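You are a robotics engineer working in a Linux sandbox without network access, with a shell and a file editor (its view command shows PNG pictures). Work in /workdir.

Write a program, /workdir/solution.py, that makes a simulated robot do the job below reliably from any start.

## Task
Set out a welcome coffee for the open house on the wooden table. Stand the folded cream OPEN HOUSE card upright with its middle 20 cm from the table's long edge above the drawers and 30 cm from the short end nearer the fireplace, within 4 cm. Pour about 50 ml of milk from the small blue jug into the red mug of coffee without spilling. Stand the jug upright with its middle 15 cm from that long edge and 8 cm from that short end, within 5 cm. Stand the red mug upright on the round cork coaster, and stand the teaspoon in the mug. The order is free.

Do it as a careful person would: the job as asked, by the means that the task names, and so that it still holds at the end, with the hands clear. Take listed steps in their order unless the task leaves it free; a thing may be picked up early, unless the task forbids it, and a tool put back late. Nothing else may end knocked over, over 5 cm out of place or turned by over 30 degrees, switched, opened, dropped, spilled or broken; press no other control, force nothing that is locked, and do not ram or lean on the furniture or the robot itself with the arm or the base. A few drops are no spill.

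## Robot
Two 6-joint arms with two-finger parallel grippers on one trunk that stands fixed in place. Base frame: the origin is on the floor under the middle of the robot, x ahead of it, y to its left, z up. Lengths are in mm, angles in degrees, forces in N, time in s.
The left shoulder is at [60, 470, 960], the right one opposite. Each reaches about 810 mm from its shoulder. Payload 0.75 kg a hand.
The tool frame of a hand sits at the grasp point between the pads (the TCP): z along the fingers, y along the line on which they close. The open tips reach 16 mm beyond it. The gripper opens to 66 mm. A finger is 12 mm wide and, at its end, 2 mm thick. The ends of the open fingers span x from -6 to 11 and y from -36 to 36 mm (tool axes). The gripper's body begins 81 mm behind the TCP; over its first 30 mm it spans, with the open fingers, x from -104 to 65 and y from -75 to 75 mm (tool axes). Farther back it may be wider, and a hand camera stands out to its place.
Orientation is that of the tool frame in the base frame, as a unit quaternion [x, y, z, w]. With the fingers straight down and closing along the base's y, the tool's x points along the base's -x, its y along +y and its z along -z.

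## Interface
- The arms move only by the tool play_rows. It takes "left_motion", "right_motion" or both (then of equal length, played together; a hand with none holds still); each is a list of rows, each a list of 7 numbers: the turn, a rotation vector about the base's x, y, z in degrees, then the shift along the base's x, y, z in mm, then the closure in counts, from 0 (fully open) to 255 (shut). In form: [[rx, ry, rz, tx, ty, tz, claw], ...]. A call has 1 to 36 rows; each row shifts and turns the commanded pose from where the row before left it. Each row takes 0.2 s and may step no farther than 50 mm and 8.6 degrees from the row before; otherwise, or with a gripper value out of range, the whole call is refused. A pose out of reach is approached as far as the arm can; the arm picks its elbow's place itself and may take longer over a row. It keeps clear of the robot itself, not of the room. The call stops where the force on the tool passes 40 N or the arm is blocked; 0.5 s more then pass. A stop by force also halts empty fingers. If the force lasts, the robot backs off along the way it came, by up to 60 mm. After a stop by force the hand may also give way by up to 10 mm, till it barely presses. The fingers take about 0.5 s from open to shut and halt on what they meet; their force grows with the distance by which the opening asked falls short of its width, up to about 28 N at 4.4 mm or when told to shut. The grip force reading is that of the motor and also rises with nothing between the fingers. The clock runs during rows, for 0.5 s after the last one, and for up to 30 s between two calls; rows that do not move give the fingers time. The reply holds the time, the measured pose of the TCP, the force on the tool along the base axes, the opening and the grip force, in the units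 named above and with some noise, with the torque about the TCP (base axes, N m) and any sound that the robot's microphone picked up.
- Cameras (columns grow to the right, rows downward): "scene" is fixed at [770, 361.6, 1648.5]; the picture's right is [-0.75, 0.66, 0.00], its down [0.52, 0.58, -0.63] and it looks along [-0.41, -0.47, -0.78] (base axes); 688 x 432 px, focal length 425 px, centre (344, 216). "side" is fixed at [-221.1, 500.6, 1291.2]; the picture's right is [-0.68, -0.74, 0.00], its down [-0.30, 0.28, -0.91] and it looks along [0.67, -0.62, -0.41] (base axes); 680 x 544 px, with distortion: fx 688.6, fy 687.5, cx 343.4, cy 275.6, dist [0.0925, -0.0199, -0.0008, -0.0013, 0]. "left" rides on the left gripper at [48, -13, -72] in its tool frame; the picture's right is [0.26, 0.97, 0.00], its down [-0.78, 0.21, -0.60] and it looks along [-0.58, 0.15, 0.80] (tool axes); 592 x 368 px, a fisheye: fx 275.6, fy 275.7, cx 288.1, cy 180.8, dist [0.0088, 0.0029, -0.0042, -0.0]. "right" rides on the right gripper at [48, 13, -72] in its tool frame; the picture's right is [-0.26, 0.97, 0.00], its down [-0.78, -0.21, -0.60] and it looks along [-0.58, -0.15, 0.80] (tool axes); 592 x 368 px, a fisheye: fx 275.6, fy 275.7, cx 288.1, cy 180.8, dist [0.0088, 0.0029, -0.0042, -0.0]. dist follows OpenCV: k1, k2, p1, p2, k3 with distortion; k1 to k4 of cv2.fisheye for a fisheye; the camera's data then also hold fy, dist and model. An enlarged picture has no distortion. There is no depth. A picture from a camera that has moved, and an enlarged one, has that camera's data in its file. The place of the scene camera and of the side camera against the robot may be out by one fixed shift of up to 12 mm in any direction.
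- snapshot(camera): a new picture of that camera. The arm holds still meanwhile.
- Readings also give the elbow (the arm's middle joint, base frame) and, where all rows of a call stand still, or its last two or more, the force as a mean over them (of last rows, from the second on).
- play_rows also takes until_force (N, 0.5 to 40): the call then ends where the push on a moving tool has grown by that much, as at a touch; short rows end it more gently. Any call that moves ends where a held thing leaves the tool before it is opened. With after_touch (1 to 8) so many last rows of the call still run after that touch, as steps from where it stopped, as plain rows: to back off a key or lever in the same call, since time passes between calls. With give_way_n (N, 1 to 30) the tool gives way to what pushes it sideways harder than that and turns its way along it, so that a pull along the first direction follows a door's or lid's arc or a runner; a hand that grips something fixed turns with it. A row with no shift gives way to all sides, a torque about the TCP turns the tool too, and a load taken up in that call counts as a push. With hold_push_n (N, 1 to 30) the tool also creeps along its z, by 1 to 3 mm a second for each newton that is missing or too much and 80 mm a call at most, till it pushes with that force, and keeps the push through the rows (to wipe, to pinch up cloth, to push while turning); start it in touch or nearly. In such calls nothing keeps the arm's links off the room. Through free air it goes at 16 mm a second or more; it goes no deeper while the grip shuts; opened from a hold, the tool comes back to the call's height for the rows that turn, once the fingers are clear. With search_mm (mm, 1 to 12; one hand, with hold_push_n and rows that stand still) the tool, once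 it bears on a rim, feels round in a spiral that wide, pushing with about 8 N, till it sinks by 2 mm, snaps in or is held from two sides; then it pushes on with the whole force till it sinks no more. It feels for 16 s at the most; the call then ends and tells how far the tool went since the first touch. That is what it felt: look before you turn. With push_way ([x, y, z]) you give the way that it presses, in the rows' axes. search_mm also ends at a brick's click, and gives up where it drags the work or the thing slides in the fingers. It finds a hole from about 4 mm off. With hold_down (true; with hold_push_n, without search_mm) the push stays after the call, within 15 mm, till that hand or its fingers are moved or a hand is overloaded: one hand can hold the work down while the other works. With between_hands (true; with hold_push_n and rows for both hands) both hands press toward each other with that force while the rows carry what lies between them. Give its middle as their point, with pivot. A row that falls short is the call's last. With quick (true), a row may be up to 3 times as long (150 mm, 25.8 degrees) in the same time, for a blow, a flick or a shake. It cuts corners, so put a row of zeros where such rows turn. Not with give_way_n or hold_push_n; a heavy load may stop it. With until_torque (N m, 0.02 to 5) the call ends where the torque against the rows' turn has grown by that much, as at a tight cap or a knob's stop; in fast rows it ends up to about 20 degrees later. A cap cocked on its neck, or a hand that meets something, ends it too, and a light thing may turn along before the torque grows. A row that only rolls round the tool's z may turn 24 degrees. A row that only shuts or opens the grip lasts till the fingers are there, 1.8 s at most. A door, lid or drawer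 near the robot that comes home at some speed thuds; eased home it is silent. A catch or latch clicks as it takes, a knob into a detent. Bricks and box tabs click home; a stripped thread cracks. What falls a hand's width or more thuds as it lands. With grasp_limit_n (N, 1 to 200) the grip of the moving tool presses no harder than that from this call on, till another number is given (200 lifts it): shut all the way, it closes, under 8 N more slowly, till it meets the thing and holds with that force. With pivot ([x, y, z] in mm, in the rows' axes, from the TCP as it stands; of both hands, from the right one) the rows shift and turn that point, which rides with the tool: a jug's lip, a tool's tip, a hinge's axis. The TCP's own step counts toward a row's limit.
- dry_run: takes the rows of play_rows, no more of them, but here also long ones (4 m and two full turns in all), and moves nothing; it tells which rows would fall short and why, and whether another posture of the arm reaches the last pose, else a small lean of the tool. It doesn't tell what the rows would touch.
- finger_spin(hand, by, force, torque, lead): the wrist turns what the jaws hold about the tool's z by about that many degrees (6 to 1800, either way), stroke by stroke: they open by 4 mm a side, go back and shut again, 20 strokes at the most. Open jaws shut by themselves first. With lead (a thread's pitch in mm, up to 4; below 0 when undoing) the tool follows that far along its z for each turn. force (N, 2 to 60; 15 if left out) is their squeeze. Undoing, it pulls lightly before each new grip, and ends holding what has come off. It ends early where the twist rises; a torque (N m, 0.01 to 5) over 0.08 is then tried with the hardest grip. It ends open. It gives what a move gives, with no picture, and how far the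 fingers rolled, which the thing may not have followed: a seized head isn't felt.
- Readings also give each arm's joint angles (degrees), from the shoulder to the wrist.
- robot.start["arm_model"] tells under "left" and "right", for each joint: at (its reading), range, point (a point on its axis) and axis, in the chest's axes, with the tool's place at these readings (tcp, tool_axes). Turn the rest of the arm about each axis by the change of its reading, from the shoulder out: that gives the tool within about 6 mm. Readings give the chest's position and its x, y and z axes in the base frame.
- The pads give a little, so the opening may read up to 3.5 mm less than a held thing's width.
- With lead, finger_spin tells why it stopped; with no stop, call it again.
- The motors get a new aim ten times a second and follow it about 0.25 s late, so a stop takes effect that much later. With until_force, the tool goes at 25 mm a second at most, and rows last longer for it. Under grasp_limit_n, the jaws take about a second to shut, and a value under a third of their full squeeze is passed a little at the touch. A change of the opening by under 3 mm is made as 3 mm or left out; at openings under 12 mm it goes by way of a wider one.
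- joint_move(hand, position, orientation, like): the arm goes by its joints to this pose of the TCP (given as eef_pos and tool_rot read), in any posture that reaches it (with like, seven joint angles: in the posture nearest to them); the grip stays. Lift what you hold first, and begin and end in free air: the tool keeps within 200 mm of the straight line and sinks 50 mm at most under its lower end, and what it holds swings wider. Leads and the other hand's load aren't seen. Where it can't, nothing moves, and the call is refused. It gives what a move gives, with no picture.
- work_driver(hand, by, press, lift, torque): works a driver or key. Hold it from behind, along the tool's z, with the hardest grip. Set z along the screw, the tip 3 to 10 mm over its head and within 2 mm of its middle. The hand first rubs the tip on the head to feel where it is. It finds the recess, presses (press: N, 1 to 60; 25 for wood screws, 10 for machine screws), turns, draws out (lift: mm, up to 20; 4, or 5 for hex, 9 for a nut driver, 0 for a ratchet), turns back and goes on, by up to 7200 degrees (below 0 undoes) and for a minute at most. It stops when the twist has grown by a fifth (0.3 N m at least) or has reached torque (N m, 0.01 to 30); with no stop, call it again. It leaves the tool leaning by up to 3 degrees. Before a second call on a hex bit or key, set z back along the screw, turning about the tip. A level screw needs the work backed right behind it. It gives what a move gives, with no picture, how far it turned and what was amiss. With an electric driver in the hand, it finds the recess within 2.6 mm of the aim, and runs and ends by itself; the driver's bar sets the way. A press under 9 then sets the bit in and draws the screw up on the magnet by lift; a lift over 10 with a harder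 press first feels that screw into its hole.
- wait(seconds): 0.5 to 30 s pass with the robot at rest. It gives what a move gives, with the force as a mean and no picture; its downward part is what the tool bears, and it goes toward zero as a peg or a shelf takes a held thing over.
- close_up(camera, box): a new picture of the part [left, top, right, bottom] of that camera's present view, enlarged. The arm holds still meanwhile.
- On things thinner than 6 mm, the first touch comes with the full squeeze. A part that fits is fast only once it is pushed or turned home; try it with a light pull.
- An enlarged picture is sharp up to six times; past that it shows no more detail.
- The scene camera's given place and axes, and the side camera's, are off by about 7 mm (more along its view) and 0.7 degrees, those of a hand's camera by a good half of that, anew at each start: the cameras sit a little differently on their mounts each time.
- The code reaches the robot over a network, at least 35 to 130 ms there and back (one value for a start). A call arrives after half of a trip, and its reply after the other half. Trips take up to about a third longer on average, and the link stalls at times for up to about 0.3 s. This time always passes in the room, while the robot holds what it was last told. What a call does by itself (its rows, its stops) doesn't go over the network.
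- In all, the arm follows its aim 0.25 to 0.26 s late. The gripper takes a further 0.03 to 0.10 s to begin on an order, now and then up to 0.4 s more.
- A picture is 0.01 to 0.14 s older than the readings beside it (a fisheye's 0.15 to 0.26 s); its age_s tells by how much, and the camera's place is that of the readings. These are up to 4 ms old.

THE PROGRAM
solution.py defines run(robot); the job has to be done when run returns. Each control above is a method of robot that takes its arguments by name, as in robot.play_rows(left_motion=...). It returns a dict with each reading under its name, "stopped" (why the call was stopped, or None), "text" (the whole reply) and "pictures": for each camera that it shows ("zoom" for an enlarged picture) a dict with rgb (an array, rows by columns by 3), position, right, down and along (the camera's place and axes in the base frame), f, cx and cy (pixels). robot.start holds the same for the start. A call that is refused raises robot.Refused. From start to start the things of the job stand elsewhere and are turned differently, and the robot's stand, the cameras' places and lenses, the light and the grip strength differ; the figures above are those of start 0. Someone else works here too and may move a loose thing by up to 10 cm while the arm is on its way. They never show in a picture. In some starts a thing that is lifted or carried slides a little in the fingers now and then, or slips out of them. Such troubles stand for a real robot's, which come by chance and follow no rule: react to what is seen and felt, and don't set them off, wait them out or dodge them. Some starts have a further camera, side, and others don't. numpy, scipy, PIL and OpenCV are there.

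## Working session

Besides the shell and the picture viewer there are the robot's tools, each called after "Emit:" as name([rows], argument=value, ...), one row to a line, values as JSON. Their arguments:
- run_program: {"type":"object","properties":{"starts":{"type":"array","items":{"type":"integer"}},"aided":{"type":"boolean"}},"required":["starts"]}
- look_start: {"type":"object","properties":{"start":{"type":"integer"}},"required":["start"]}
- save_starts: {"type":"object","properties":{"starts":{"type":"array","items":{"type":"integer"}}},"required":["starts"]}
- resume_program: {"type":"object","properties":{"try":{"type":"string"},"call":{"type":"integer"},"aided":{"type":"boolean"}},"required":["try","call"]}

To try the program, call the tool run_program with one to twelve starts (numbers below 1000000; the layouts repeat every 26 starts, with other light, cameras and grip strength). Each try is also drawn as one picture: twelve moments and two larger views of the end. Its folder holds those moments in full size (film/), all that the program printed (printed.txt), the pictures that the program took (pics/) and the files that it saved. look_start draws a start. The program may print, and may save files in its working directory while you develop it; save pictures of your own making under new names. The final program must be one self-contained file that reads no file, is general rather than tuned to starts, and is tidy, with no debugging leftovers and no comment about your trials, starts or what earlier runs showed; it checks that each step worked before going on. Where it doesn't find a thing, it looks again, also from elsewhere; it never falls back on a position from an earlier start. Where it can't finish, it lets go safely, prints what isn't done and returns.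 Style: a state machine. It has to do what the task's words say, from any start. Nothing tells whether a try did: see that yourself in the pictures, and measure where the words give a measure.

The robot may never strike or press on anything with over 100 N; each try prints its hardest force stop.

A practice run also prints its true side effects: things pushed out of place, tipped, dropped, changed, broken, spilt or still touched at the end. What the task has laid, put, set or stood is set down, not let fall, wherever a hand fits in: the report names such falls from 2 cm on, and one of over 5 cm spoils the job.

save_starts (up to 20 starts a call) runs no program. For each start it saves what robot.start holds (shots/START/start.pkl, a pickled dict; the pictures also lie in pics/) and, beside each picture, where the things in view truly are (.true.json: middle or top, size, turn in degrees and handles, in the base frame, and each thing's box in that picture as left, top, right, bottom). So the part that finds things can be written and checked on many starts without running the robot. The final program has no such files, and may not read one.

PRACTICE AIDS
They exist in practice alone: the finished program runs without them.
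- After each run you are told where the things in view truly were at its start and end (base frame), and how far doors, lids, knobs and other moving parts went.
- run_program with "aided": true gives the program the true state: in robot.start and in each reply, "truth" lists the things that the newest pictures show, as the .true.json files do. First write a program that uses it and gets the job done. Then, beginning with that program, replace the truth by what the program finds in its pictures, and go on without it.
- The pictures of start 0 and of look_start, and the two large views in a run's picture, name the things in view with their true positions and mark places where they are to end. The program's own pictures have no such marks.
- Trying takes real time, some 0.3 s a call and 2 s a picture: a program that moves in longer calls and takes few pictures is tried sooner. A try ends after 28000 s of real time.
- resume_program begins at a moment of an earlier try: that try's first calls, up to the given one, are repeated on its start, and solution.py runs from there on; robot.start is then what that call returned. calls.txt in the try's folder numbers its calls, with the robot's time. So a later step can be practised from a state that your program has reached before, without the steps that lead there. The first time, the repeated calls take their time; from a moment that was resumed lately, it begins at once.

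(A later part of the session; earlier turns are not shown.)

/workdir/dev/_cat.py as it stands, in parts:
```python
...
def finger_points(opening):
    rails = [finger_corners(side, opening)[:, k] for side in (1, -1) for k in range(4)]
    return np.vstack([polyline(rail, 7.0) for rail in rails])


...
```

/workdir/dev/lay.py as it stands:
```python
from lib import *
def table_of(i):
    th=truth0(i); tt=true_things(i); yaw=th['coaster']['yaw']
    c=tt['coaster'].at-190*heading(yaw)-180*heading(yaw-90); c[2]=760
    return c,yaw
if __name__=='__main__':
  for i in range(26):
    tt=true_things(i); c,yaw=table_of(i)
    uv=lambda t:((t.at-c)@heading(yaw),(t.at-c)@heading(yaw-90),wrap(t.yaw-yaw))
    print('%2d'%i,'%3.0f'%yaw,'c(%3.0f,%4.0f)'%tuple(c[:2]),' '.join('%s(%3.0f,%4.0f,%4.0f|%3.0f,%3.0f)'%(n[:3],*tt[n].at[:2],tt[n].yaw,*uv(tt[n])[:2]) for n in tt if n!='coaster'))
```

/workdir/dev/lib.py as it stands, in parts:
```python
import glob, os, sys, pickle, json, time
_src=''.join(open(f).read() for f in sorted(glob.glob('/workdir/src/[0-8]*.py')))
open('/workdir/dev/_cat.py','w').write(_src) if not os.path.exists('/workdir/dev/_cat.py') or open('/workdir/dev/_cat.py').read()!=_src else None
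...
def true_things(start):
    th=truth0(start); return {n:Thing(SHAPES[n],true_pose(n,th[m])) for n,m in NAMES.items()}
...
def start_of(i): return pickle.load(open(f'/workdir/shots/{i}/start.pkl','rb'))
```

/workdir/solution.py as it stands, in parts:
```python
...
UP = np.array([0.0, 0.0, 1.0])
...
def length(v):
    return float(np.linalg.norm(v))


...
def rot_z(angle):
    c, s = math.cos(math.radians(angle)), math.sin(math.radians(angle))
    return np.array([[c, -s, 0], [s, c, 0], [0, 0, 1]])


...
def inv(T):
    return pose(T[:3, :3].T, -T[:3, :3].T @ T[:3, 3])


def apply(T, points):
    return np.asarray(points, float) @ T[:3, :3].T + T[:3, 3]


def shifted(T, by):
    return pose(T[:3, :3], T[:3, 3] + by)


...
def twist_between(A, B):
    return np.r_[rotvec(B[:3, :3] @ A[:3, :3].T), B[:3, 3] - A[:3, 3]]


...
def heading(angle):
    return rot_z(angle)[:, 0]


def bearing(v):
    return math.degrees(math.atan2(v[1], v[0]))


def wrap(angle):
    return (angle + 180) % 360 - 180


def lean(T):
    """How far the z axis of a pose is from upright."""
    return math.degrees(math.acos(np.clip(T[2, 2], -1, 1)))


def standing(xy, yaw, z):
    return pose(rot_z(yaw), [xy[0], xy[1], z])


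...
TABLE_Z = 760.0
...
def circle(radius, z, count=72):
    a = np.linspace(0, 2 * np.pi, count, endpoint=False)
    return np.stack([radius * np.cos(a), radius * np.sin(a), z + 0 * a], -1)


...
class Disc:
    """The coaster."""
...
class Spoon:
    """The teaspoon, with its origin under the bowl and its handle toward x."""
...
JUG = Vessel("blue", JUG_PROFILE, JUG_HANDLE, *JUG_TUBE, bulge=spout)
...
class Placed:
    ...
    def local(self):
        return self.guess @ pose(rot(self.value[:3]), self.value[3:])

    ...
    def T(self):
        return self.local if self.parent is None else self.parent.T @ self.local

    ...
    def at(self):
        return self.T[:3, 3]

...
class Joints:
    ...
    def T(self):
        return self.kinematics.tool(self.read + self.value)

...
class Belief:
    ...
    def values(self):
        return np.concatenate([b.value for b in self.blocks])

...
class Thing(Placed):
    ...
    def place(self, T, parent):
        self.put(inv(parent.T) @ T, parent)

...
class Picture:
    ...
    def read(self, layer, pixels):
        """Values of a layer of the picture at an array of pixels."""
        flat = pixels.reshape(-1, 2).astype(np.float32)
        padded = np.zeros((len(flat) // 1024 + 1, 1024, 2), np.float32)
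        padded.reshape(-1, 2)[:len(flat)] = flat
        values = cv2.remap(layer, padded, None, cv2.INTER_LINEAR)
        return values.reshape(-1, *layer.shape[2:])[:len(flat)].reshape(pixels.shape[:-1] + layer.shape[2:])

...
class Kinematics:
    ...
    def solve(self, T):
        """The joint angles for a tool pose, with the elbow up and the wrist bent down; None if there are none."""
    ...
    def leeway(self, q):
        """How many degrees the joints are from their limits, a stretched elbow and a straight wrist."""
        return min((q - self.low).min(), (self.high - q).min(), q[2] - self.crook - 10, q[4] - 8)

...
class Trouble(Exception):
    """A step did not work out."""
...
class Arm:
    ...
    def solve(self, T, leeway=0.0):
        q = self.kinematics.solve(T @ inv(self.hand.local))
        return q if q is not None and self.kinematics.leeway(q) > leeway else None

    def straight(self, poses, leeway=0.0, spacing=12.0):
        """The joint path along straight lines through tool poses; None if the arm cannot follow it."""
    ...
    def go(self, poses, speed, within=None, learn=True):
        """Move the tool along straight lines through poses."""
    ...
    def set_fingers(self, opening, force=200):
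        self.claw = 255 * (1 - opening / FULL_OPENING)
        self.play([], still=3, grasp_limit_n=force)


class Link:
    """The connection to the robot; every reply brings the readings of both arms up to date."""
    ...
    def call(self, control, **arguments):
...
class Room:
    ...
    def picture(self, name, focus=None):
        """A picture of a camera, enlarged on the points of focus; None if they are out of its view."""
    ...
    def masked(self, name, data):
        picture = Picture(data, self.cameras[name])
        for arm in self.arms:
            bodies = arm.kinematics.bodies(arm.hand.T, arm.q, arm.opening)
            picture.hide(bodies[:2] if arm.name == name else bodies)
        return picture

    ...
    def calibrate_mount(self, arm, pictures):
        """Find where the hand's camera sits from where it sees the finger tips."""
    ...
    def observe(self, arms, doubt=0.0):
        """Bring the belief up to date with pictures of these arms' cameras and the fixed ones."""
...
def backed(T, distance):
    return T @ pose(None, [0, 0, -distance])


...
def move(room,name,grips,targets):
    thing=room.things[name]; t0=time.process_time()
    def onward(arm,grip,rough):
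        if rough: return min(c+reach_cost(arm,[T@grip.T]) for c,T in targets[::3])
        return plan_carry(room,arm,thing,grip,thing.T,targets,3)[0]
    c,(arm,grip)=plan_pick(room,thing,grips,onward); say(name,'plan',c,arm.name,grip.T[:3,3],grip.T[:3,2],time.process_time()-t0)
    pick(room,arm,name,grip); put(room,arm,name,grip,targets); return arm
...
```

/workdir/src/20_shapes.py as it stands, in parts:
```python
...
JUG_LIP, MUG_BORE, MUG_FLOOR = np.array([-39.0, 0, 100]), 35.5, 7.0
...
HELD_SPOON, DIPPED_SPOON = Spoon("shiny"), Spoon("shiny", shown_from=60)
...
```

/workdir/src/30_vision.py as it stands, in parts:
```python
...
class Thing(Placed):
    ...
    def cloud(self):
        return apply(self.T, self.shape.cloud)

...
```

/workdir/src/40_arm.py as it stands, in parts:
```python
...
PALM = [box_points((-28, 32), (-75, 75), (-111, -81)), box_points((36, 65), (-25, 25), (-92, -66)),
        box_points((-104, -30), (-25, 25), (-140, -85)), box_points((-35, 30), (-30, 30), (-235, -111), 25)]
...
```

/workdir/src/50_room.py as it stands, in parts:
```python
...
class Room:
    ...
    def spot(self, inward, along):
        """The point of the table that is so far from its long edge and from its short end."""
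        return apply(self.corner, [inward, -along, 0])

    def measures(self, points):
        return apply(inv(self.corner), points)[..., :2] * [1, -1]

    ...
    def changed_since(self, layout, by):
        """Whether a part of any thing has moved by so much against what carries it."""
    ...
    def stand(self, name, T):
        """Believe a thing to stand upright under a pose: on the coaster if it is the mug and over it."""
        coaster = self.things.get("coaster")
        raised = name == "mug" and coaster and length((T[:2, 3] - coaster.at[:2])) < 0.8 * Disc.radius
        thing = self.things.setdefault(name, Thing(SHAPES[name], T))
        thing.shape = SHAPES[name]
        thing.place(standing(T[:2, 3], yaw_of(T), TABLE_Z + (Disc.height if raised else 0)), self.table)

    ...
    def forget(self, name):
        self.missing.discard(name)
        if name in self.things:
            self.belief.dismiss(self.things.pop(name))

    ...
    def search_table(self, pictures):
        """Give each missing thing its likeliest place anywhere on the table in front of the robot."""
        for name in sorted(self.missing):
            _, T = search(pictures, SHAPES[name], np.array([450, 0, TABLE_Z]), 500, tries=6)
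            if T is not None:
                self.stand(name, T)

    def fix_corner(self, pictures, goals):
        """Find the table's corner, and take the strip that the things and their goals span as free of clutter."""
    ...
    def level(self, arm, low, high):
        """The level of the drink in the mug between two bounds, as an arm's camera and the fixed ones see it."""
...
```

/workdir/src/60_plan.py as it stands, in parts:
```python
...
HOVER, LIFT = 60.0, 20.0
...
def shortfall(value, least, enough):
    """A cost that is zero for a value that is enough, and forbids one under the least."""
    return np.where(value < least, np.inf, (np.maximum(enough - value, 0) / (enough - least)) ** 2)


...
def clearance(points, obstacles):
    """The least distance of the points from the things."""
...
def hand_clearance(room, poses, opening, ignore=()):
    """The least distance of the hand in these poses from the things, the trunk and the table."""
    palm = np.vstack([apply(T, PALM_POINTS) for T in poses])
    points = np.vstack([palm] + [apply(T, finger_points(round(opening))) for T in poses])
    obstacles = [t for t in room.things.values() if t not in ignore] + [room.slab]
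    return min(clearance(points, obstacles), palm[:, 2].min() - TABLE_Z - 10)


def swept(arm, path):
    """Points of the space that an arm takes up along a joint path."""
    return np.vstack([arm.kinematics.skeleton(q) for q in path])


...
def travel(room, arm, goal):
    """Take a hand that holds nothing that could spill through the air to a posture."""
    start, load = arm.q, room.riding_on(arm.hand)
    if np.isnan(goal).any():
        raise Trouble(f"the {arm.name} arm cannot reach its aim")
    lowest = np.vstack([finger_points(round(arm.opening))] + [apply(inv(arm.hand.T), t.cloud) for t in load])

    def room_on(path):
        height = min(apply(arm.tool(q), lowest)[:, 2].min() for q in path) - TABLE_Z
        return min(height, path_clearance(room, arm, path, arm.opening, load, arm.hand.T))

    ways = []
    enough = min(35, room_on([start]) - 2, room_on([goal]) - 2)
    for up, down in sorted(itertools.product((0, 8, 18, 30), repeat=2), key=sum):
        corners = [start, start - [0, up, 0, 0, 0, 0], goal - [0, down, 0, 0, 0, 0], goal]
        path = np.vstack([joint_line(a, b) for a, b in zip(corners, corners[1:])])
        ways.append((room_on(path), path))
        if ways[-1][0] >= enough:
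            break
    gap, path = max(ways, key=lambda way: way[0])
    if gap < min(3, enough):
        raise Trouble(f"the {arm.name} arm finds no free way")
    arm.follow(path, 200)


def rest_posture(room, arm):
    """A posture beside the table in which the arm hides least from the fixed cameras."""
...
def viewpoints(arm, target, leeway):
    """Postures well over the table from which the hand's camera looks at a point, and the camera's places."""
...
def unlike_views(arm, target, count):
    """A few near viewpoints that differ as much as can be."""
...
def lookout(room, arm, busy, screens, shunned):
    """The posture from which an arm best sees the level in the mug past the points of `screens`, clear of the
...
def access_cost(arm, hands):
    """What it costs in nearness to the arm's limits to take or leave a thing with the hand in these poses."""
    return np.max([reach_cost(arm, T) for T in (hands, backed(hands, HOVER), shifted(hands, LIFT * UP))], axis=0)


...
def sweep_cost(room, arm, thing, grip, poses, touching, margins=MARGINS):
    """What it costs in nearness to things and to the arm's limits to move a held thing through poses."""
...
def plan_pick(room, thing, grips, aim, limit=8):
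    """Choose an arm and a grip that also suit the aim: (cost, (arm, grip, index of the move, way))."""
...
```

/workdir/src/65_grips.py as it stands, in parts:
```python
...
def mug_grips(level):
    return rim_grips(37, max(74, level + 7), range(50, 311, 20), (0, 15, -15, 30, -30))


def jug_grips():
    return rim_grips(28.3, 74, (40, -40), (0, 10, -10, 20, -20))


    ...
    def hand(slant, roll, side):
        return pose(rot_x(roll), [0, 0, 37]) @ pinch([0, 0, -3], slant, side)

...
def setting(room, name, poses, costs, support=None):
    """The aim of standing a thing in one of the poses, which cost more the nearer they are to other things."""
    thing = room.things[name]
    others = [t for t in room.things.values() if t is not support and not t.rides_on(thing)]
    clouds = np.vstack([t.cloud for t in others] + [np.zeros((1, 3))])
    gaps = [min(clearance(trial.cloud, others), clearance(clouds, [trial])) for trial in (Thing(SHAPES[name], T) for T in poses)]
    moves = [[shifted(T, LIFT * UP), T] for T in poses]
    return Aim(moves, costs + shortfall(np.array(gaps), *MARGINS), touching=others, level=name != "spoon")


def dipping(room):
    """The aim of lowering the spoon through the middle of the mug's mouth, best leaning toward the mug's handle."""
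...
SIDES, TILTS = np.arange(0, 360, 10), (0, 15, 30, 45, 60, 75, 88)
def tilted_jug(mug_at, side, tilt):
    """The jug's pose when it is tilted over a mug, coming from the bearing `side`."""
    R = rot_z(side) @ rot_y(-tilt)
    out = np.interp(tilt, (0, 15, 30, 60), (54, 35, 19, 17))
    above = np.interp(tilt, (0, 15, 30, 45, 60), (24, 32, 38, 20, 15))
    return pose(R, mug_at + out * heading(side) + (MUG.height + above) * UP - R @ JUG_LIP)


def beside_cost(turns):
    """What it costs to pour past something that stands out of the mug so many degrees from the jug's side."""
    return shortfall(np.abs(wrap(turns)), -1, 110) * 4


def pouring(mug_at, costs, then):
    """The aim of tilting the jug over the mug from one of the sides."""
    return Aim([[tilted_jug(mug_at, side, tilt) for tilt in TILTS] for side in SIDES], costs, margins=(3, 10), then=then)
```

```bash
cd /workdir; python - <<'E'
def sub(path, old, new, count=1):
    s=open(path).read(); assert old in s, (path, old[:60]); open(path,'w').write(s.replace(old,new,count))
s=open('src/60_plan.py').read().rstrip()+'''


def prospects(room, poses, grips, aim):
    """A lower bound on the cost of picking a thing up in each of the poses and going on to the aim."""
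    hands, held = np.array([grip.T for grip in grips]), np.array([grip.held for grip in grips])
    own = np.array([grip.cost for grip in grips])
    return np.min([access_cost(arm, poses[:, None] @ hands) + own + aim.bounds(arm, held).min(1) for arm in room.arms],
                  axis=(0, 2))


'''
open('src/60_plan.py','w').write(s)
sub('src/60_plan.py','''    ways = []
    enough = min(35, room_on([start]) - 2, room_on([goal]) - 2)
''','''    ways, at_start = [], room_on([start]) - 2
    enough = min(35, at_start, room_on([goal]) - 2)
''')
sub('src/60_plan.py','if gap < min(3, enough):','if gap < min(3, at_start):')
sub('src/65_grips.py','''def beside_cost(turns):
    """What it costs to pour past something that stands out of the mug so many degrees from the jug's side."""
    return shortfall(np.abs(wrap(turns)), -1, 110) * 4
''','''def beside_cost(turns):
    """What it costs to bring the jug to a side of the mug that is so many degrees from its handle or the spoon."""
    return 4 * shortfall(np.abs(wrap(turns)), -1, 110)
''')
E
cat > src/90_job.py <<'E'
# ----------------------------------------------------------------------------
# The job: a state machine. Each state is a method that returns the next one.
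# ----------------------------------------------------------------------------

# Goals: how far from the long edge and the short end; how far off a thing may be put, and be found afterwards.
Goal = collections.namedtuple("Goal", "measures leeway tolerance")
GOALS = {"card": Goal((200, 300), 22, 32), "jug": Goal((150, 80), 26, 38)}
# The point of a thing that counts as its middle; that of the jug lies a little toward its handle.
MIDDLES = {"card": (0, 0, 0), "jug": (9, 0, 0)}

MILK_ML = 50.0
ML_PER_MM = math.pi * MUG_BORE ** 2 / 1000
ML_PER_DEGREE = 3.4
FIRST_TILT, LAST_TILT = 40.0, 100.0

# The things in their best order, with the cost of taking each ahead of those before it.
ORDER = {"spoon": 0.0, "card": 2.5, "mug": 3.5, "jug": 6.0}
NEEDS = {"spoon": {"spoon", "mug"}, "card": {"card"}, "mug": {"mug", "coaster"}, "jug": {"jug", "mug"}}
MOST_TRIES = 7


class Errand:
    """One thing being moved. `aim` makes its aim from where things are now."""

    def __init__(self, name, thing, aim, arm, grip, move, way):
        self.name, self.thing, self.aim, self.arm, self.grip = name, thing, aim, arm, grip
        self.move, self.way = move, way
        self.replans = self.setbacks = 0

    @property
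    def hold(self):
        """The hand's pose in the frame of the held thing."""
        return inv(self.thing.local)


class Milk:
    """How far the pouring has got."""

    def __init__(self):
        self.first_level = self.level = self.mug_at = self.side = self.hold = None
        self.tilt = self.steepest = 0.0
        self.lookouts = []

    @property
    def poured(self):
        return 0.0 if self.level is None else (self.level - self.first_level) * ML_PER_MM

    @property
    def enough(self):
        return self.poured > MILK_ML - 6


class Job:
    def __init__(self, robot):
        self.link = Link(robot)
        self.room = Room(self.link)
        self.errand, self.milk = None, Milk()
        self.tries, self.looks = collections.Counter(), collections.Counter()
        self.rests, self.views = {}, []
        self.checked = False

    def run(self):
        state = self.survey
        while state:
            try:
                state = state()
            except Trouble as trouble:
                print(f"{state.__name__}: {trouble}")
                state = self.recover

    # What is done, and what is aimed at.

    def done(self, name):
        things = self.room.things
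        if not NEEDS[name] <= things.keys() - self.room.missing or self.room.corner is None:
            return False
        thing = things[name]
        if name == "spoon":
            return thing.parent is things["mug"]
        if name == "mug":
            return length((thing.at - things["coaster"].at)[:2]) < 12
        off = length(self.room.measures(apply(thing.T, MIDDLES[name])) - GOALS[name].measures)
        return off < GOALS[name].tolerance and (name == "card" or self.milk.enough)

    def grips(self, name):
        if name == "mug":
            return mug_grips(self.milk.level or 0)
        return {"spoon": spoon_grips, "card": card_grips, "jug": jug_grips}[name]()

    def aim(self, name):
        if name == "spoon":
            return dipping(self.room)
        if name == "mug":
            return self.coaster_aim()
        if name == "card" or self.milk.enough or self.milk.steepest >= LAST_TILT:
            return self.goal_aim(name)
        mug = self.room.things["mug"]
        costs = self.side_costs(mug.yaw) / 4
        if self.errand and self.milk.side is not None:
            costs = costs + np.abs(wrap(SIDES - self.milk.side)) / 60
        return pouring(mug.at, costs, then=self.goal_aim("jug"))

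    def goal_aim(self, name):
        goal, poses, costs = GOALS[name], [], []
        offsets = np.vstack([np.zeros(3), circle(goal.leeway / 2, 0, 4), circle(goal.leeway, 0, 8)])
        for offset, yaw in itertools.product(offsets, range(0, 360, 15)):
            poses.append(standing(self.room.spot(*goal.measures) + offset - rot_z(yaw) @ MIDDLES[name], yaw, TABLE_Z))
            costs.append(0.6 * (length(offset) / goal.leeway) ** 2)
        return setting(self.room, name, poses, costs)

    def side_costs(self, mug_yaw):
        """What it costs to pour from each side of the mug if it is turned so."""
        spoon = self.room.things.get("spoon")
        leaning = bearing(spoon.local[:3, 0]) if self.done("spoon") else 0
        return beside_cost(SIDES - mug_yaw) + beside_cost(SIDES - mug_yaw - leaning)

    def coaster_aim(self):
        """The mug goes on the coaster turned so that the jug can get at it and past it."""
        room, yaws = self.room, np.arange(0, 360, 15)
        coaster, jug = room.things["coaster"], room.things.get("jug")
        poses = [standing(coaster.at, yaw, TABLE_Z + Disc.height) for yaw in yaws]
        costs = beside_cost(yaws - bearing(room.spot(*GOALS["jug"].measures) - coaster.at)) / 8
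        if jug and not self.milk.enough:
            pour = pouring(poses[0][:3, 3], 0 * SIDES, then=None)
            for k, yaw in enumerate(yaws):
                pour.costs = self.side_costs(yaw)
                costs[k] += min(prospects(room, jug.T[None], jug_grips(), pour)[0], 4)
        return setting(room, "mug", poses, costs - costs.min(), support=coaster)

    def aside_aim(self, name, onward=False, clear_of=None):
        """Some free spot near by: one from which the thing can go on to its goal, or one away from another thing."""
        room = self.room
        spots = [room.spot(u, v) for u, v in itertools.product(*(np.arange(55, end + 1, 35) for end in room.free_area))]
        poses = np.array([standing(spot, yaw, TABLE_Z) for spot in spots for yaw in range(0, 360, 30)])
        costs = np.linalg.norm(poses[:, :2, 3] - room.things[name].at[:2], axis=1) / 400
        if onward:
            costs = costs + prospects(room, poses, self.grips(name), self.aim(name))
        if clear_of is not None:
            costs = costs + 3 * shortfall(np.linalg.norm(poses[:, :2, 3] - clear_of[:2], axis=1), 110, 220)
        return setting(room, name, poses, costs)

    def plan(self, name, aim):
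        """The cheapest errand that takes a thing to an aim: (cost, errand)."""
        thing = self.room.things[name]
        cost, choice = plan_pick(self.room, thing, self.grips(name), aim())
        return cost, choice and Errand(name, thing, aim, *choice)

    def next_errand(self, waiting):
        """Take a waiting thing to its goal, by way of a stop if that is easier; else move something out of its way."""
        best = np.inf, None
        for name in waiting:
            for extra, aim in ((0, functools.partial(self.aim, name)),
                               (1.5 + self.tries[name], functools.partial(self.aside_aim, name, onward=True))):
                if ORDER[name] + extra < best[0] and (extra == 0 or name != "spoon"):
                    cost, errand = self.plan(name, aim)
                    best = min(best, (ORDER[name] + extra + cost, errand), key=lambda b: b[0])
        if best[1] is None:
            stuck = self.room.things[waiting[0]]
            others = [name for name in ("mug", "jug", "card") if name != waiting[0] and self.may_try(name)]
            for name in sorted(others, key=lambda name: length(self.room.things[name].at - stuck.at))[:1]:
                best = self.plan(name, functools.partial(self.aside_aim, name, onward=True, clear_of=stuck.at))
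        return best[1]

    def may_try(self, name):
        return NEEDS[name] <= self.room.things.keys() and self.tries[name] < MOST_TRIES

    # Steps that several states share.

    def rest_arms(self):
        """Take the arms out of the way, the one that worked first."""
        for arm in sorted(self.link.arms, key=lambda arm: arm.hand.at[2]):
            if arm not in self.rests:
                self.rests[arm] = rest_posture(self.room, arm)
            if np.abs(arm.q - self.rests[arm]).max() > 8:
                travel(self.room, arm, self.rests[arm])

    def holds(self):
        least, most = self.errand.grip.widths
        return least <= self.errand.arm.opening <= most

    def watch(self):
        """Look at the held thing and all else, with the other hand too if it is posted by the mug."""
        arm = self.errand.arm
        self.room.observe([arm, arm.other] if self.milk.side is not None else [arm])
        if not self.holds():
            raise Trouble(f"the {self.errand.name} is no longer held")

    def read_level(self, more):
        """Measure the level in the mug, which may have risen by so much."""
        milk = self.milk
        bounds = (35, 80) if milk.level is None else (milk.level - 1.2, milk.level + more + 1.5)
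        milk.level = self.room.level(self.errand.arm.other, *bounds)
        if milk.first_level is None:
            milk.first_level = milk.level

    # The states.

    def survey(self):
        """Find the things, and learn where the hands and cameras truly are by looking at them from several sides."""
        room = self.room
        room.search_table([room.masked("scene", room.lenses["scene"])])
        self.rest_arms()
        room.observe([])
        if room.missing:
            room.search_table([room.picture("scene")])
            room.observe([])
        self.rests.clear()
        for arm in self.link.arms:
            views, pictures = unlike_views(arm, room.middle + 20 * UP, 4), []
            for q in views[::-1]:
                travel(room, arm, q)
                pictures.append(room.picture(arm.name))
                if len(pictures) >= 3 and room.calibrate_mount(arm, pictures):
                    break
            for q in views:
                travel(room, arm, q)
                self.views.append(room.observe([arm], doubt=10)[0])
            self.rest_arms()
        return self.inspect

    def inspect(self):
        """With the hands out of the way, see where everything is."""
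        self.errand = self.milk.side = None
        self.rest_arms()
        self.room.observe([])
        return self.search if self.room.missing else self.choose

    def search(self):
        """Look for a missing thing from another side."""
        room = self.room
        name = min(room.missing)
        self.looks[name] += 1
        if self.looks[name] > 6:
            print(f"the {name} is not to be found")
            room.forget(name)
        else:
            where = room.things[name].at if name in room.things and self.looks[name] < 4 else room.middle
            self.look_from_elsewhere(where, self.looks[name])
            if name in room.missing:
                room.search_table([self.views[-1], room.picture("scene")])
                self.look_from_elsewhere(where, self.looks[name])
        for found in self.looks.keys() & room.sighted:
            del self.looks[found]
        return self.search if room.missing else self.choose

    def look_from_elsewhere(self, where, turn):
        """Observe a place through the camera of the nearer arm, from one of several viewpoints."""
        arm = min(self.link.arms, key=lambda arm: length(arm.kinematics.shoulder - where))
        if np.abs(arm.other.q - self.rests[arm.other]).max() > 8:
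            self.rest_arms()
        views = unlike_views(arm, where + 20 * UP, 4)
        if views:
            travel(self.room, arm, views[turn % len(views)])
        self.views.append(self.room.observe([arm])[0])

    def find_table(self):
        """Find the corner of the table from which the goals are measured."""
        room = self.room
        self.tries["table"] += 1
        if not room.things or self.tries["table"] > 3:
            print("the table's corner is not to be found")
            return self.finish
        pictures = self.views + [room.picture(name) for name in room.fixed]
        if not room.fix_corner(pictures, [goal.measures for goal in GOALS.values()]):
            for turn in range(3):
                self.look_from_elsewhere(room.middle + 90 * heading(120 * turn + 40 * self.tries["table"]), turn)
        return self.choose

    def choose(self):
        """Decide what to move next, and with which arm and grip."""
        room = self.room
        self.rest_arms()
        if room.corner is None:
            return self.find_table
        waiting = [name for name in ORDER if self.may_try(name) and not self.done(name)]
        if not waiting:
            return self.finish if self.checked else self.check
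        self.errand, self.checked = self.next_errand(waiting), False
        if self.errand is None:
            print("no way is found to move the", " or the ".join(waiting))
            return self.finish
        self.tries[self.errand.name] += 1
        return self.post_lookout if self.errand.aim().then else self.approach

    def check(self):
        """Before ending, look from near by at whatever the fixed cameras have not confirmed."""
        self.checked = True
        self.room.missing |= self.room.things.keys() - self.room.sighted - {"coaster"}
        return self.search if self.room.missing else self.choose

    def post_lookout(self):
        """Put the free hand where its camera sees into the mug all through the pouring, and read the level."""
        room, errand, milk = self.room, self.errand, self.milk
        arm, held, aim = errand.arm, errand.grip.held, errand.aim()
        tilts, milk.side = aim.moves[errand.move], SIDES[errand.move]
        _, (_, onward) = aim.then.plan(room, arm, errand.thing, errand.grip, tilts[0])
        hands = np.array([backed(errand.thing.T @ held, HOVER)] + [T @ held for T in (*errand.way, *tilts, *onward)])
        screens = np.vstack([apply(T, JUG.cloud) for T in tilts[4:6]] + [swept(arm, arm.solve(tilts[4:6] @ held))])
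        busy = swept(arm, [arm.q, *arm.solve(hands)])
        travel(room, arm.other, lookout(room, arm.other, busy, screens, milk.lookouts))
        milk.lookouts.append(bearing(arm.other.camera.at - room.things["mug"].at))
        room.observe([arm.other])
        self.read_level(0)
        return self.approach

    def approach(self):
        """Bring the open fingers round the thing, looking again at each stage."""
        room, errand = self.room, self.errand
        arm, thing, grip = errand.arm, errand.thing, errand.grip
        layout, sighted = room.layout(), False
        above = 4 * UP * (errand.name == "spoon")
        arm.set_fingers(grip.opening)
        travel(room, arm, arm.solve(backed(thing.T @ grip.T, HOVER)))
        for distance, speed in ((25, 60), (0, 30), (0, 15)):
            room.observe([arm])
            sighted |= errand.name in room.sighted
            if room.missing or room.changed_since(layout, 14):
                print("things are not where they were")
                return self.withdraw
            aim = shifted(backed(thing.T @ grip.T, distance), above)
            if length((aim - arm.hand.T)[:3, 3]) > 1.5:
                arm.go([aim], speed, within=1.2)
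        if not sighted:
            raise Trouble(f"the {errand.name} is not seen between the fingers")
        return self.grasp

    def grasp(self):
        errand = self.errand
        arm, thing, grip = errand.arm, errand.thing, errand.grip
        if errand.name == "spoon":
            press = min(1.5 + self.tries["spoon"], 5)
            arm.go([shifted(thing.T @ grip.T, -press * UP)], 15, learn=False)
        arm.set_fingers(0, grip.force)
        if not self.holds():
            arm.set_fingers(grip.opening, grip.force)
            raise Trouble(f"the fingers missed the {errand.name}")
        thing.place(thing.T @ grip.T @ inv(grip.held), arm.hand)
        arm.load = thing
        if errand.name == "spoon":
            thing.shape = HELD_SPOON
        return self.lift

    def lift(self):
        arm = self.errand.arm
        arm.go([shifted(arm.hand.T, LIFT * UP)], 25, within=2)
        self.watch()
        return self.carry

    def carry(self):
        """Take the held thing to where its move begins; plan anew if it slips or something is moved meanwhile."""
        room, errand = self.room, self.errand
        arm, thing, aim = errand.arm, errand.thing, errand.aim()
        errand.replans += 1
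        _, choice = aim.plan(room, arm, thing, errand.grip._replace(held=errand.hold), thing.T)
        if choice is None or errand.replans > 8:
            raise Trouble(f"there is no way on for the {errand.name}")
        errand.move, way = choice
        layout = room.layout()
        for leg in (way[:2], way[2:]) if aim.level else [None]:
            if leg:
                arm.go([T @ errand.hold for T in leg], 60, within=2)
            else:
                rise = TABLE_Z + 70 - thing.cloud[:, 2].min()
                if rise > 0 and arm.leeway(shifted(arm.hand.T, rise * UP)) > 0:
                    arm.go([shifted(arm.hand.T, rise * UP)], 80)
                travel(room, arm, arm.solve(aim.moves[errand.move, 0] @ errand.hold))
            self.watch()
            if room.changed_since(layout, 9):
                return self.carry
        if aim.then:
            self.milk.mug_at, self.milk.side, self.milk.hold = room.things["mug"].at, SIDES[errand.move], errand.hold
            return self.pour
        return self.lower

    def pour(self):
        """Tilt the jug one step further, as far as the level in the mug allows, and let the milk run."""
        errand, milk = self.errand, self.milk
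        if milk.tilt:
            tilt = milk.steepest + np.clip(0.8 * (MILK_ML - milk.poured) / ML_PER_DEGREE, 1, 5)
        else:
            tilt = max(FIRST_TILT, milk.steepest - 4)
        tilts = [t for t in TILTS if milk.tilt <= t < tilt] + [tilt]
        milk.tilt = tilt
        errand.arm.go([tilted_jug(milk.mug_at, milk.side, t) @ errand.hold for t in tilts], 25, within=2)
        self.link.call("wait", seconds=2)
        self.watch()
        before, milk.steepest = milk.steepest, max(milk.steepest, tilt, lean(errand.thing.T) - 1)
        self.read_level(1.4 * (milk.steepest - before) * ML_PER_DEGREE / ML_PER_MM)
        mug_moved = length(self.room.things["mug"].at - milk.mug_at) > 7
        return self.straighten if milk.poured > MILK_ML - 2.5 or milk.steepest >= LAST_TILT or mug_moved else self.pour

    def straighten(self):
        """Tilt the jug back, and see how much is in the mug."""
        errand, milk = self.errand, self.milk
        poses = [tilted_jug(milk.mug_at, milk.side, t) for t in TILTS[::-1] if t < milk.tilt]
        way = [T @ errand.hold for T in poses]
        if errand.arm.straight([errand.arm.hand.T, *way], leeway=0) is None:
            way = [T @ milk.hold for T in poses]
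        errand.arm.go(way, 35, within=2)
        milk.tilt = 0.0
        self.watch()
        self.read_level(5)
        return self.carry

    def lower(self):
        """Lower the held thing until it rests."""
        errand = self.errand
        *above, end = errand.aim().moves[errand.move]
        errand.arm.go([above[0] @ errand.hold], 30, within=1.5)
        errand.arm.go([T @ errand.hold for T in (*above[1:], shifted(end, 6 * UP))], 45, within=1.5)
        for press in (2, 4, 6):
            errand.arm.go([shifted(end, -press * UP) @ errand.hold], 15, learn=False)
            self.watch()
            if errand.thing.at[2] < end[2, 3] + 3:
                break
        return self.release

    def release(self):
        """Open the fingers, and expect the thing right under where it was held."""
        room, errand = self.room, self.errand
        errand.arm.set_fingers(errand.grip.opening, errand.grip.force)
        errand.arm.load, self.milk.tilt = None, 0.0
        if self.is_spoon_over_mug():
            room.dip(bearing((inv(room.things["mug"].T) @ errand.thing.T)[:3, 0]), 31)
        else:
            room.stand(errand.name, errand.thing.T)
        room.missing.add(errand.name)
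        return self.withdraw

    def is_spoon_over_mug(self):
        if self.errand.name != "spoon":
            return False
        return length((apply(self.errand.thing.T, Spoon.tip) - self.room.things["mug"].at)[:2]) < MUG_BORE + 3

    def withdraw(self):
        """Draw the hand back along its fingers, and look at what it leaves."""
        arm = self.errand.arm
        for distance in (HOVER, HOVER / 2):
            if arm.straight([arm.hand.T, backed(arm.hand.T, distance)], leeway=-3) is not None:
                arm.go([backed(arm.hand.T, distance)], 40)
                break
        self.room.observe([arm])
        return self.inspect

    def recover(self):
        """After trouble, get the hand empty by the safest means that is left."""
        errand = self.errand
        if errand is None:
            self.tries["looking"] += 1
            return self.inspect if self.tries["looking"] < 4 else self.give_up
        errand.setbacks += 1
        if errand.arm.load is None:
            return self.withdraw if errand.setbacks < 3 else self.inspect
        if errand.setbacks > 7:
            return self.give_up
        if not self.holds() or errand.setbacks > 5 or self.is_spoon_over_mug() and errand.thing.at[2] < TABLE_Z + 50:
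            return self.release
        errand.aim, errand.replans = functools.partial(self.aside_aim, errand.name), 0
        if errand.setbacks > 3:
            return self.sink
        return self.straighten if self.milk.tilt else self.carry

    def sink(self):
        """The last resort with a held thing: straight down with it."""
        arm = self.errand.arm
        arm.go([shifted(arm.hand.T, (TABLE_Z - 1 - self.errand.thing.cloud[:, 2].min()) * UP)], 20, learn=False)
        return self.release

    def finish(self):
        self.errand = None
        self.rest_arms()
        return self.give_up

    def give_up(self):
        """Say what isn't done."""
        wants = {"card": "the card does not stand at its place", "mug": "the mug does not stand on the coaster",
                 "spoon": "the spoon does not stand in the mug", "jug": "the jug has not poured and gone to its place"}
        undone = [want for name, want in wants.items() if not self.done(name)]
        print("Not done: " + "; ".join(undone) if undone else "The coffee is set out", f"({self.milk.poured:.0f} ml of milk)")


def run(robot):
    Job(robot).run()
E
sed -i 's/def give_up/def report/; s/self.give_up/self.report/g' src/90_job.py
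cat > build.sh <<'E'
#!/bin/bash
# build.sh : solution.py = parts.  build.sh dev/hooks.py : with the logging hooks appended
cd /workdir
cat src/*.py $@ > solution.py
python -m py_compile solution.py && wc -l solution.py
E
sed -i "s#src/\[0-8\]\*.py#src/*.py#" dev/lib.py
cat > dev/p3.py <<'E'
"""offline: plan the whole job on true layouts"""
from lib import *
from lay import table_of
class F:
    def __init__(s,st): s.start=st
def setup(st,rng=None):
    job=Job(F(start_of(st))); room=job.room
    for n,t in true_things(st).items(): room.stand(n,t.T)
    room.missing=set(); c,yaw=table_of(st); room.corner=standing(c,yaw,760)
    places=np.array([t.at for t in room.things.values()]); room.free_area=np.maximum([200,300],[0,room.measures(places)[:,1].max()])
    if rng is not None:
        for _ in range(500):
            n=rng.choice(list(room.things)); t=room.things[n]; T=shifted(t.T,rng.uniform(50,100)*heading(rng.uniform(0,360))); tr=Thing(t.shape,T); m=room.measures(tr.cloud)
            if m.min()>0 and m[:,0].max()<280 and min(clearance(tr.cloud,[o for o in room.things.values() if o is not t]),clearance(np.vstack([o.cloud for o in room.things.values() if o is not t]),[tr]))>12:
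                room.stand(n,T); print('   moved',n,room.measures(T[:3,3])); break
    for arm in job.link.arms: arm.joints.read=rest_posture(room,arm)
    return job
def simulate(st,rng=None):
    job=setup(st,rng); room=job.room; out='%2d'%st; t0=time.time()
    P=job.plan; costs={}
    def plan(name,aim):
        c,e=P(name,aim); costs[id(e)]=c; return c,e
    job.plan=plan
    for _ in range(9):
        waiting=[n for n in ORDER if job.may_try(n) and not job.done(n)]
        if not waiting: break
        e=job.next_errand(waiting)
        if e is None: out+=' STUCK %s'%waiting; break
        job.tries[e.name]+=1; aim=e.aim(); move=aim.moves[e.move]
        out+=' | %s %s %.1f'%(e.name[:3],e.arm.name[0],costs[id(e)])
        if e.way: out+=' h%.0f'%(apply(e.way[1],e.thing.shape.cloud)[:,2].min()-760)
        if e.name=='card': out+=' lean%.0f/%.0f'%(180-lean(e.grip.T),length(twist_between(e.grip.T,e.grip.held)[:3]))
        if e.aim.func==job.aside_aim: out+=' ASIDE'
        if aim.then:
            out+=' side%d'%SIDES[e.move]; c,(k,way)=aim.then.plan(room,e.arm,e.thing,e.grip,move[0]); end=aim.then.moves[k,-1]; job.milk.first_level,job.milk.level=59,71.6
            out+=' off%.0f'%length(room.measures(apply(end,MIDDLES['jug']))-(150,80)); room.stand('jug',end)
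        elif e.name=='spoon': T=inv(room.things['mug'].T)@move[-1]; room.dip(bearing(T[:3,0]),31); out+=' b%.0f'%bearing(T[:3,0])
        else:
            room.stand(e.name,move[-1])
            if e.name=='card': out+=' off%.0f'%length(room.measures(move[-1][:3,3])-(200,300))
    print(out,'t%.0f'%(time.time()-t0),flush=True)
if __name__=='__main__':
    seed=int(sys.argv[2]) if len(sys.argv)>2 else None
    for st in eval(sys.argv[1]): simulate(st,seed and np.random.default_rng(seed*100+st))
E
cd dev; export OMP_NUM_THREADS=1; python -c "import lib"; (python p3.py "range(0,13)" > /tmp/a.txt 2>&1 & python p3.py "range(13,26)" > /tmp/b.txt 2>&1; wait); cat /tmp/a.txt /tmp/b.txt
```

```text
Still running in the background as job /tmp/bash_jobs.1000/149933eea615 (pid 3920).
```

```bash
cat /tmp/a.txt /tmp/b.txt
```

```text
 0 | spo l 3.9 b120 | mug l 0.4 h20 ASIDE | mug l 0.2 h20 ASIDE | car r 2.6 h19 lean25/16 ASIDE off145 | car r 3.8 h20 lean51/8 off22 | mug l 0.2 h20 ASIDE | jug l 1.8 h20 side40 off0 | mug l 0.1 h20 ASIDE | mug l 0.1 h20 ASIDE t36
 1 | spo l 3.0 b-10 | car l 1.5 h20 lean28/0 off0 | mug l 0.1 h20 ASIDE | mug l 0.0 h20 ASIDE | mug l 0.0 h20 ASIDE | jug l 0.1 h20 ASIDE | mug l 0.0 h20 ASIDE | jug l 0.0 h20 ASIDE | jug l 2.6 h20 side210 off13 t77
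 2 | spo l 3.0 b-0 | car l 1.6 h19 lean30/8 off0 | mug l 0.1 h20 ASIDE | mug l 0.0 h20 ASIDE | mug l 0.0 h20 ASIDE | jug l 0.1 h20 ASIDE | mug l 0.0 h20 ASIDE | jug l 0.0 h20 ASIDE | mug l 0.0 h20 ASIDE t101
 3 | car l 0.6 h20 lean28/0 off0 | spo l 3.1 b30 | mug l 0.1 h20 ASIDE | mug l 0.0 h20 ASIDE | mug l 0.0 h20 ASIDE | jug l 0.1 h20 ASIDE | jug l 1.8 h20 side30 off0 | mug l 0.0 h20 ASIDE | mug l 0.0 h20 ASIDE t61
 4 | spo l 3.1 b-20 | car r 1.1 h20 lean40/0 off11 | mug l 0.1 h20 ASIDE | mug l 0.0 h20 ASIDE | mug l 0.0 h20 ASIDE | jug l 0.0 h20 ASIDE | mug l 0.0 h20 ASIDE | jug l 0.0 h20 ASIDE | mug l 0.0 h20 ASIDE t61
 5 | spo l 3.1 b30 | car r 1.0 h20 lean28/0 ASIDE off149 | car l 2.2 h20 lean15/0 off0 | mug l 0.1 h20 ASIDE | mug l 0.0 h20 ASIDE | jug l 0.8 h20 side40 off0 | mug l 0.0 h20 ASIDE | mug l 0.0 h20 ASIDE | mug l 0.0 h20 ASIDE t33
 6 | car l 0.5 h20 lean40/0 off0 | spo l 3.0 b10 | mug l 0.0 h20 ASIDE | mug l 0.0 h20 ASIDE | mug l 0.0 h20 ASIDE | jug l 1.0 h20 side50 off0 | mug l 0.0 h20 ASIDE | mug l 0.0 h20 ASIDE | mug l 0.0 h20 ASIDE t42
 7 | car r 0.0 h20 lean0/0 off0 | spo r 3.1 b30 | mug r 0.1 h20 ASIDE | mug r 0.0 h20 ASIDE | jug r 0.7 h20 side80 off0 | mug r 0.0 h20 ASIDE | mug r 0.0 h20 ASIDE | mug r 0.0 h20 ASIDE | mug r 0.0 h20 ASIDE t26
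 8 | spo l 3.4 b-80 | mug l 0.1 h20 ASIDE | car r 1.6 h19 lean18/8 ASIDE off161 | car r 0.9 h20 lean28/0 ASIDE off161 | mug l 0.0 h20 ASIDE | car r 0.9 h20 lean28/0 ASIDE off161 | mug l 0.0 h20 ASIDE | jug l 0.1 h20 ASIDE | car r 0.9 h20 lean28/0 ASIDE off161 t59
 9 | spo l 3.1 b20 | car l 0.7 h20 lean28/0 off0 | mug l 0.1 h20 ASIDE | mug l 0.0 h20 ASIDE | jug l 0.9 h20 side40 off0 | mug l 0.0 h20 ASIDE | mug l 0.0 h20 ASIDE | mug l 0.0 h20 ASIDE | mug l 0.0 h20 ASIDE t33
13 | spo l 3.0 b10 | car l 1.0 h20 lean40/0 off0 | mug l 0.0 h20 ASIDE | mug l 0.0 h20 ASIDE | mug l 0.0 h20 ASIDE | jug l 1.1 h20 side50 off0 | mug l 0.0 h20 ASIDE | mug l 0.0 h20 ASIDE | mug l 0.0 h20 ASIDE t55
14 | spo l 3.1 b20 | mug l 0.3 h20 ASIDE | mug l 0.0 h20 ASIDE | mug l 0.0 h20 ASIDE | jug l 1.4 h20 side30 off0 | car r 3.5 h19 lean25/16 ASIDE off202 | car r 2.6 h20 lean15/0 ASIDE off179 | car r 1.6 h20 lean28/0 ASIDE off179 | mug l 0.0 h20 ASIDE t62
15 | spo l 2.9 b-0 | car l 0.8 h20 lean30/8 off0 | mug l 0.1 h20 ASIDE | mug l 0.0 h20 ASIDE | mug l 0.0 h20 ASIDE | jug l 1.3 h20 side50 off0 | mug l 0.0 h20 ASIDE | mug l 0.0 h20 ASIDE | mug l 0.0 h20 ASIDE t61
16 | spo l 3.4 b-90 | mug l 0.1 h20 ASIDE | car r 2.0 h20 lean51/8 ASIDE off149 | car l 2.2 h20 lean15/0 off0 | mug l 0.0 h20 ASIDE | mug l 0.0 h20 ASIDE | jug l 0.0 h20 ASIDE | mug l 0.0 h20 ASIDE | jug l 2.4 h20 side210 off0 t73
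17 | spo l 3.0 b10 | car r 0.8 h20 lean28/0 ASIDE off149 | car l 0.8 h20 lean15/0 off0 | mug l 0.0 h20 ASIDE | mug l 0.0 h20 ASIDE | mug l 0.0 h20 ASIDE | jug l 1.0 h20 side40 off0 | mug l 0.0 h20 ASIDE | mug l 0.0 h20 ASIDE t52
18 | spo l 3.0 b-0 | car l 1.4 h20 lean34/16 off0 | mug l 0.1 h20 ASIDE | mug l 0.0 h20 ASIDE | mug l 0.0 h20 ASIDE | jug l 1.1 h20 side50 off0 | mug l 0.0 h20 ASIDE | mug l 0.0 h20 ASIDE | mug l 0.0 h20 ASIDE t54
19 | spo l 3.0 b-0 | mug l 0.1 h20 ASIDE | car r 3.3 h20 lean50/0 off22 | mug l 0.0 h20 ASIDE | mug l 0.0 h20 ASIDE | jug l 0.1 h20 ASIDE | mug l 0.0 h20 ASIDE | jug l 0.0 h20 ASIDE | mug l 0.0 h20 ASIDE t113
20 | car l 0.3 h20 lean28/0 off0 | spo l 3.0 b0 | mug l 0.0 h20 ASIDE | mug l 0.0 h20 ASIDE | mug l 0.0 h20 ASIDE | jug l 0.1 h20 ASIDE | jug l 1.7 h20 side40 off0 | mug l 0.0 h20 ASIDE | mug l 0.0 h20 ASIDE t59
```

```bash
kill -- -$(cat /tmp/bash_jobs.1000/149933eea615/pid) 2>/dev/null; cd /workdir; sed -i 's/touching=others, level=name/touching=list(room.things.values()), level=name/' src/65_grips.py; cd dev; export OMP_NUM_THREADS=1; cat > p4.py <<'E'
from p3 import *
for st in (1,0,8):
    job=setup(st); room=job.room; c,e=job.plan('spoon',functools.partial(job.aim,'spoon')); aim=e.aim(); g=e.grip; mv=aim.moves[e.move]; arm=e.arm; sp=e.thing
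    print(st,c,'grip',g.cost,g.T[:3,2],'access',access_cost(arm,sp.T@g.T),'appr',hand_clearance(room,[backed(sp.T@g.T,d) for d in(0,20,40,60)],26,[sp]),'bound',aim.bounds(arm,g.held[None])[0][e.move],aim.costs[e.move])
    print('  sweep',sweep_cost(room,arm,sp,g,mv,aim.touching),'leeway',arm.leeway(mv@g.held),'gap',[hand_clearance(room,[T@g.held],26,[sp]) for T in mv],[hand_clearance(room,[backed(mv[-1]@g.held,d)],26,[sp]) for d in(0,20,40,60)])
    H=mv[-1]@g.held; print('  fingers',clearance(apply(H,finger_points(26)),[room.things['mug']]),'palm',[clearance(apply(H,p),[room.things['mug']]) for p in PALM], H[:3,2])
E
python p4.py
```

```text
1 3.0480839330577187 grip 0.5 [-0.2  0.  -1. ] access 0.0 appr 6.381634393548566 bound 0.08681640430213783 0.05
  sweep 0.7542014514543821 leeway [25.8 25.  18.9] gap [99.0, np.float64(65.36681448235679), np.float64(8.104836396345604)] [np.float64(8.104836396345604), np.float64(19.860541442195085), np.float64(31.616246488044567), np.float64(43.37195153389405)]
  fingers 8.104836396345604 palm [np.float64(50.07968748117542), np.float64(29.089521463777274), 99.0, 99.0] [ 0.6  0.6 -0.6]
0 3.9078901293419146 grip 0.5 [-0.2  0.  -1. ] access 0.4165760439455429 appr 6.9658634196428215 bound 0.6 0.6
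  sweep 0.7542014514543698 leeway [26.6 23.8 21.3] gap [99.0, np.float64(60.473706897604984), np.float64(8.104836396345718)] [np.float64(8.104836396345718), np.float64(19.8605414421952), np.float64(31.61624648804468), np.float64(43.37195153389416)]
  fingers 8.104836396345718 palm [np.float64(48.9202563645855), 99.0, np.float64(47.6957933168734), 99.0] [-0.2 -0.8 -0.6]
8 3.3612675287555684 grip 0.5 [-0.2  0.  -1. ] access 0.0 appr 6.381634393548566 bound 0.4 0.4
  sweep 0.7542014514543698 leeway [27.8 25.  20.5] gap [99.0, np.float64(65.36681448235679), np.float64(8.104836396345604)] [np.float64(8.104836396345604), np.float64(19.860541442195085), np.float64(31.616246488044567), np.float64(43.37195153389405)]
  fingers 8.104836396345604 palm [np.float64(50.07968748117541), np.float64(29.089521463777267), 99.0, 99.0] [ 0.7  0.4 -0.6]
```

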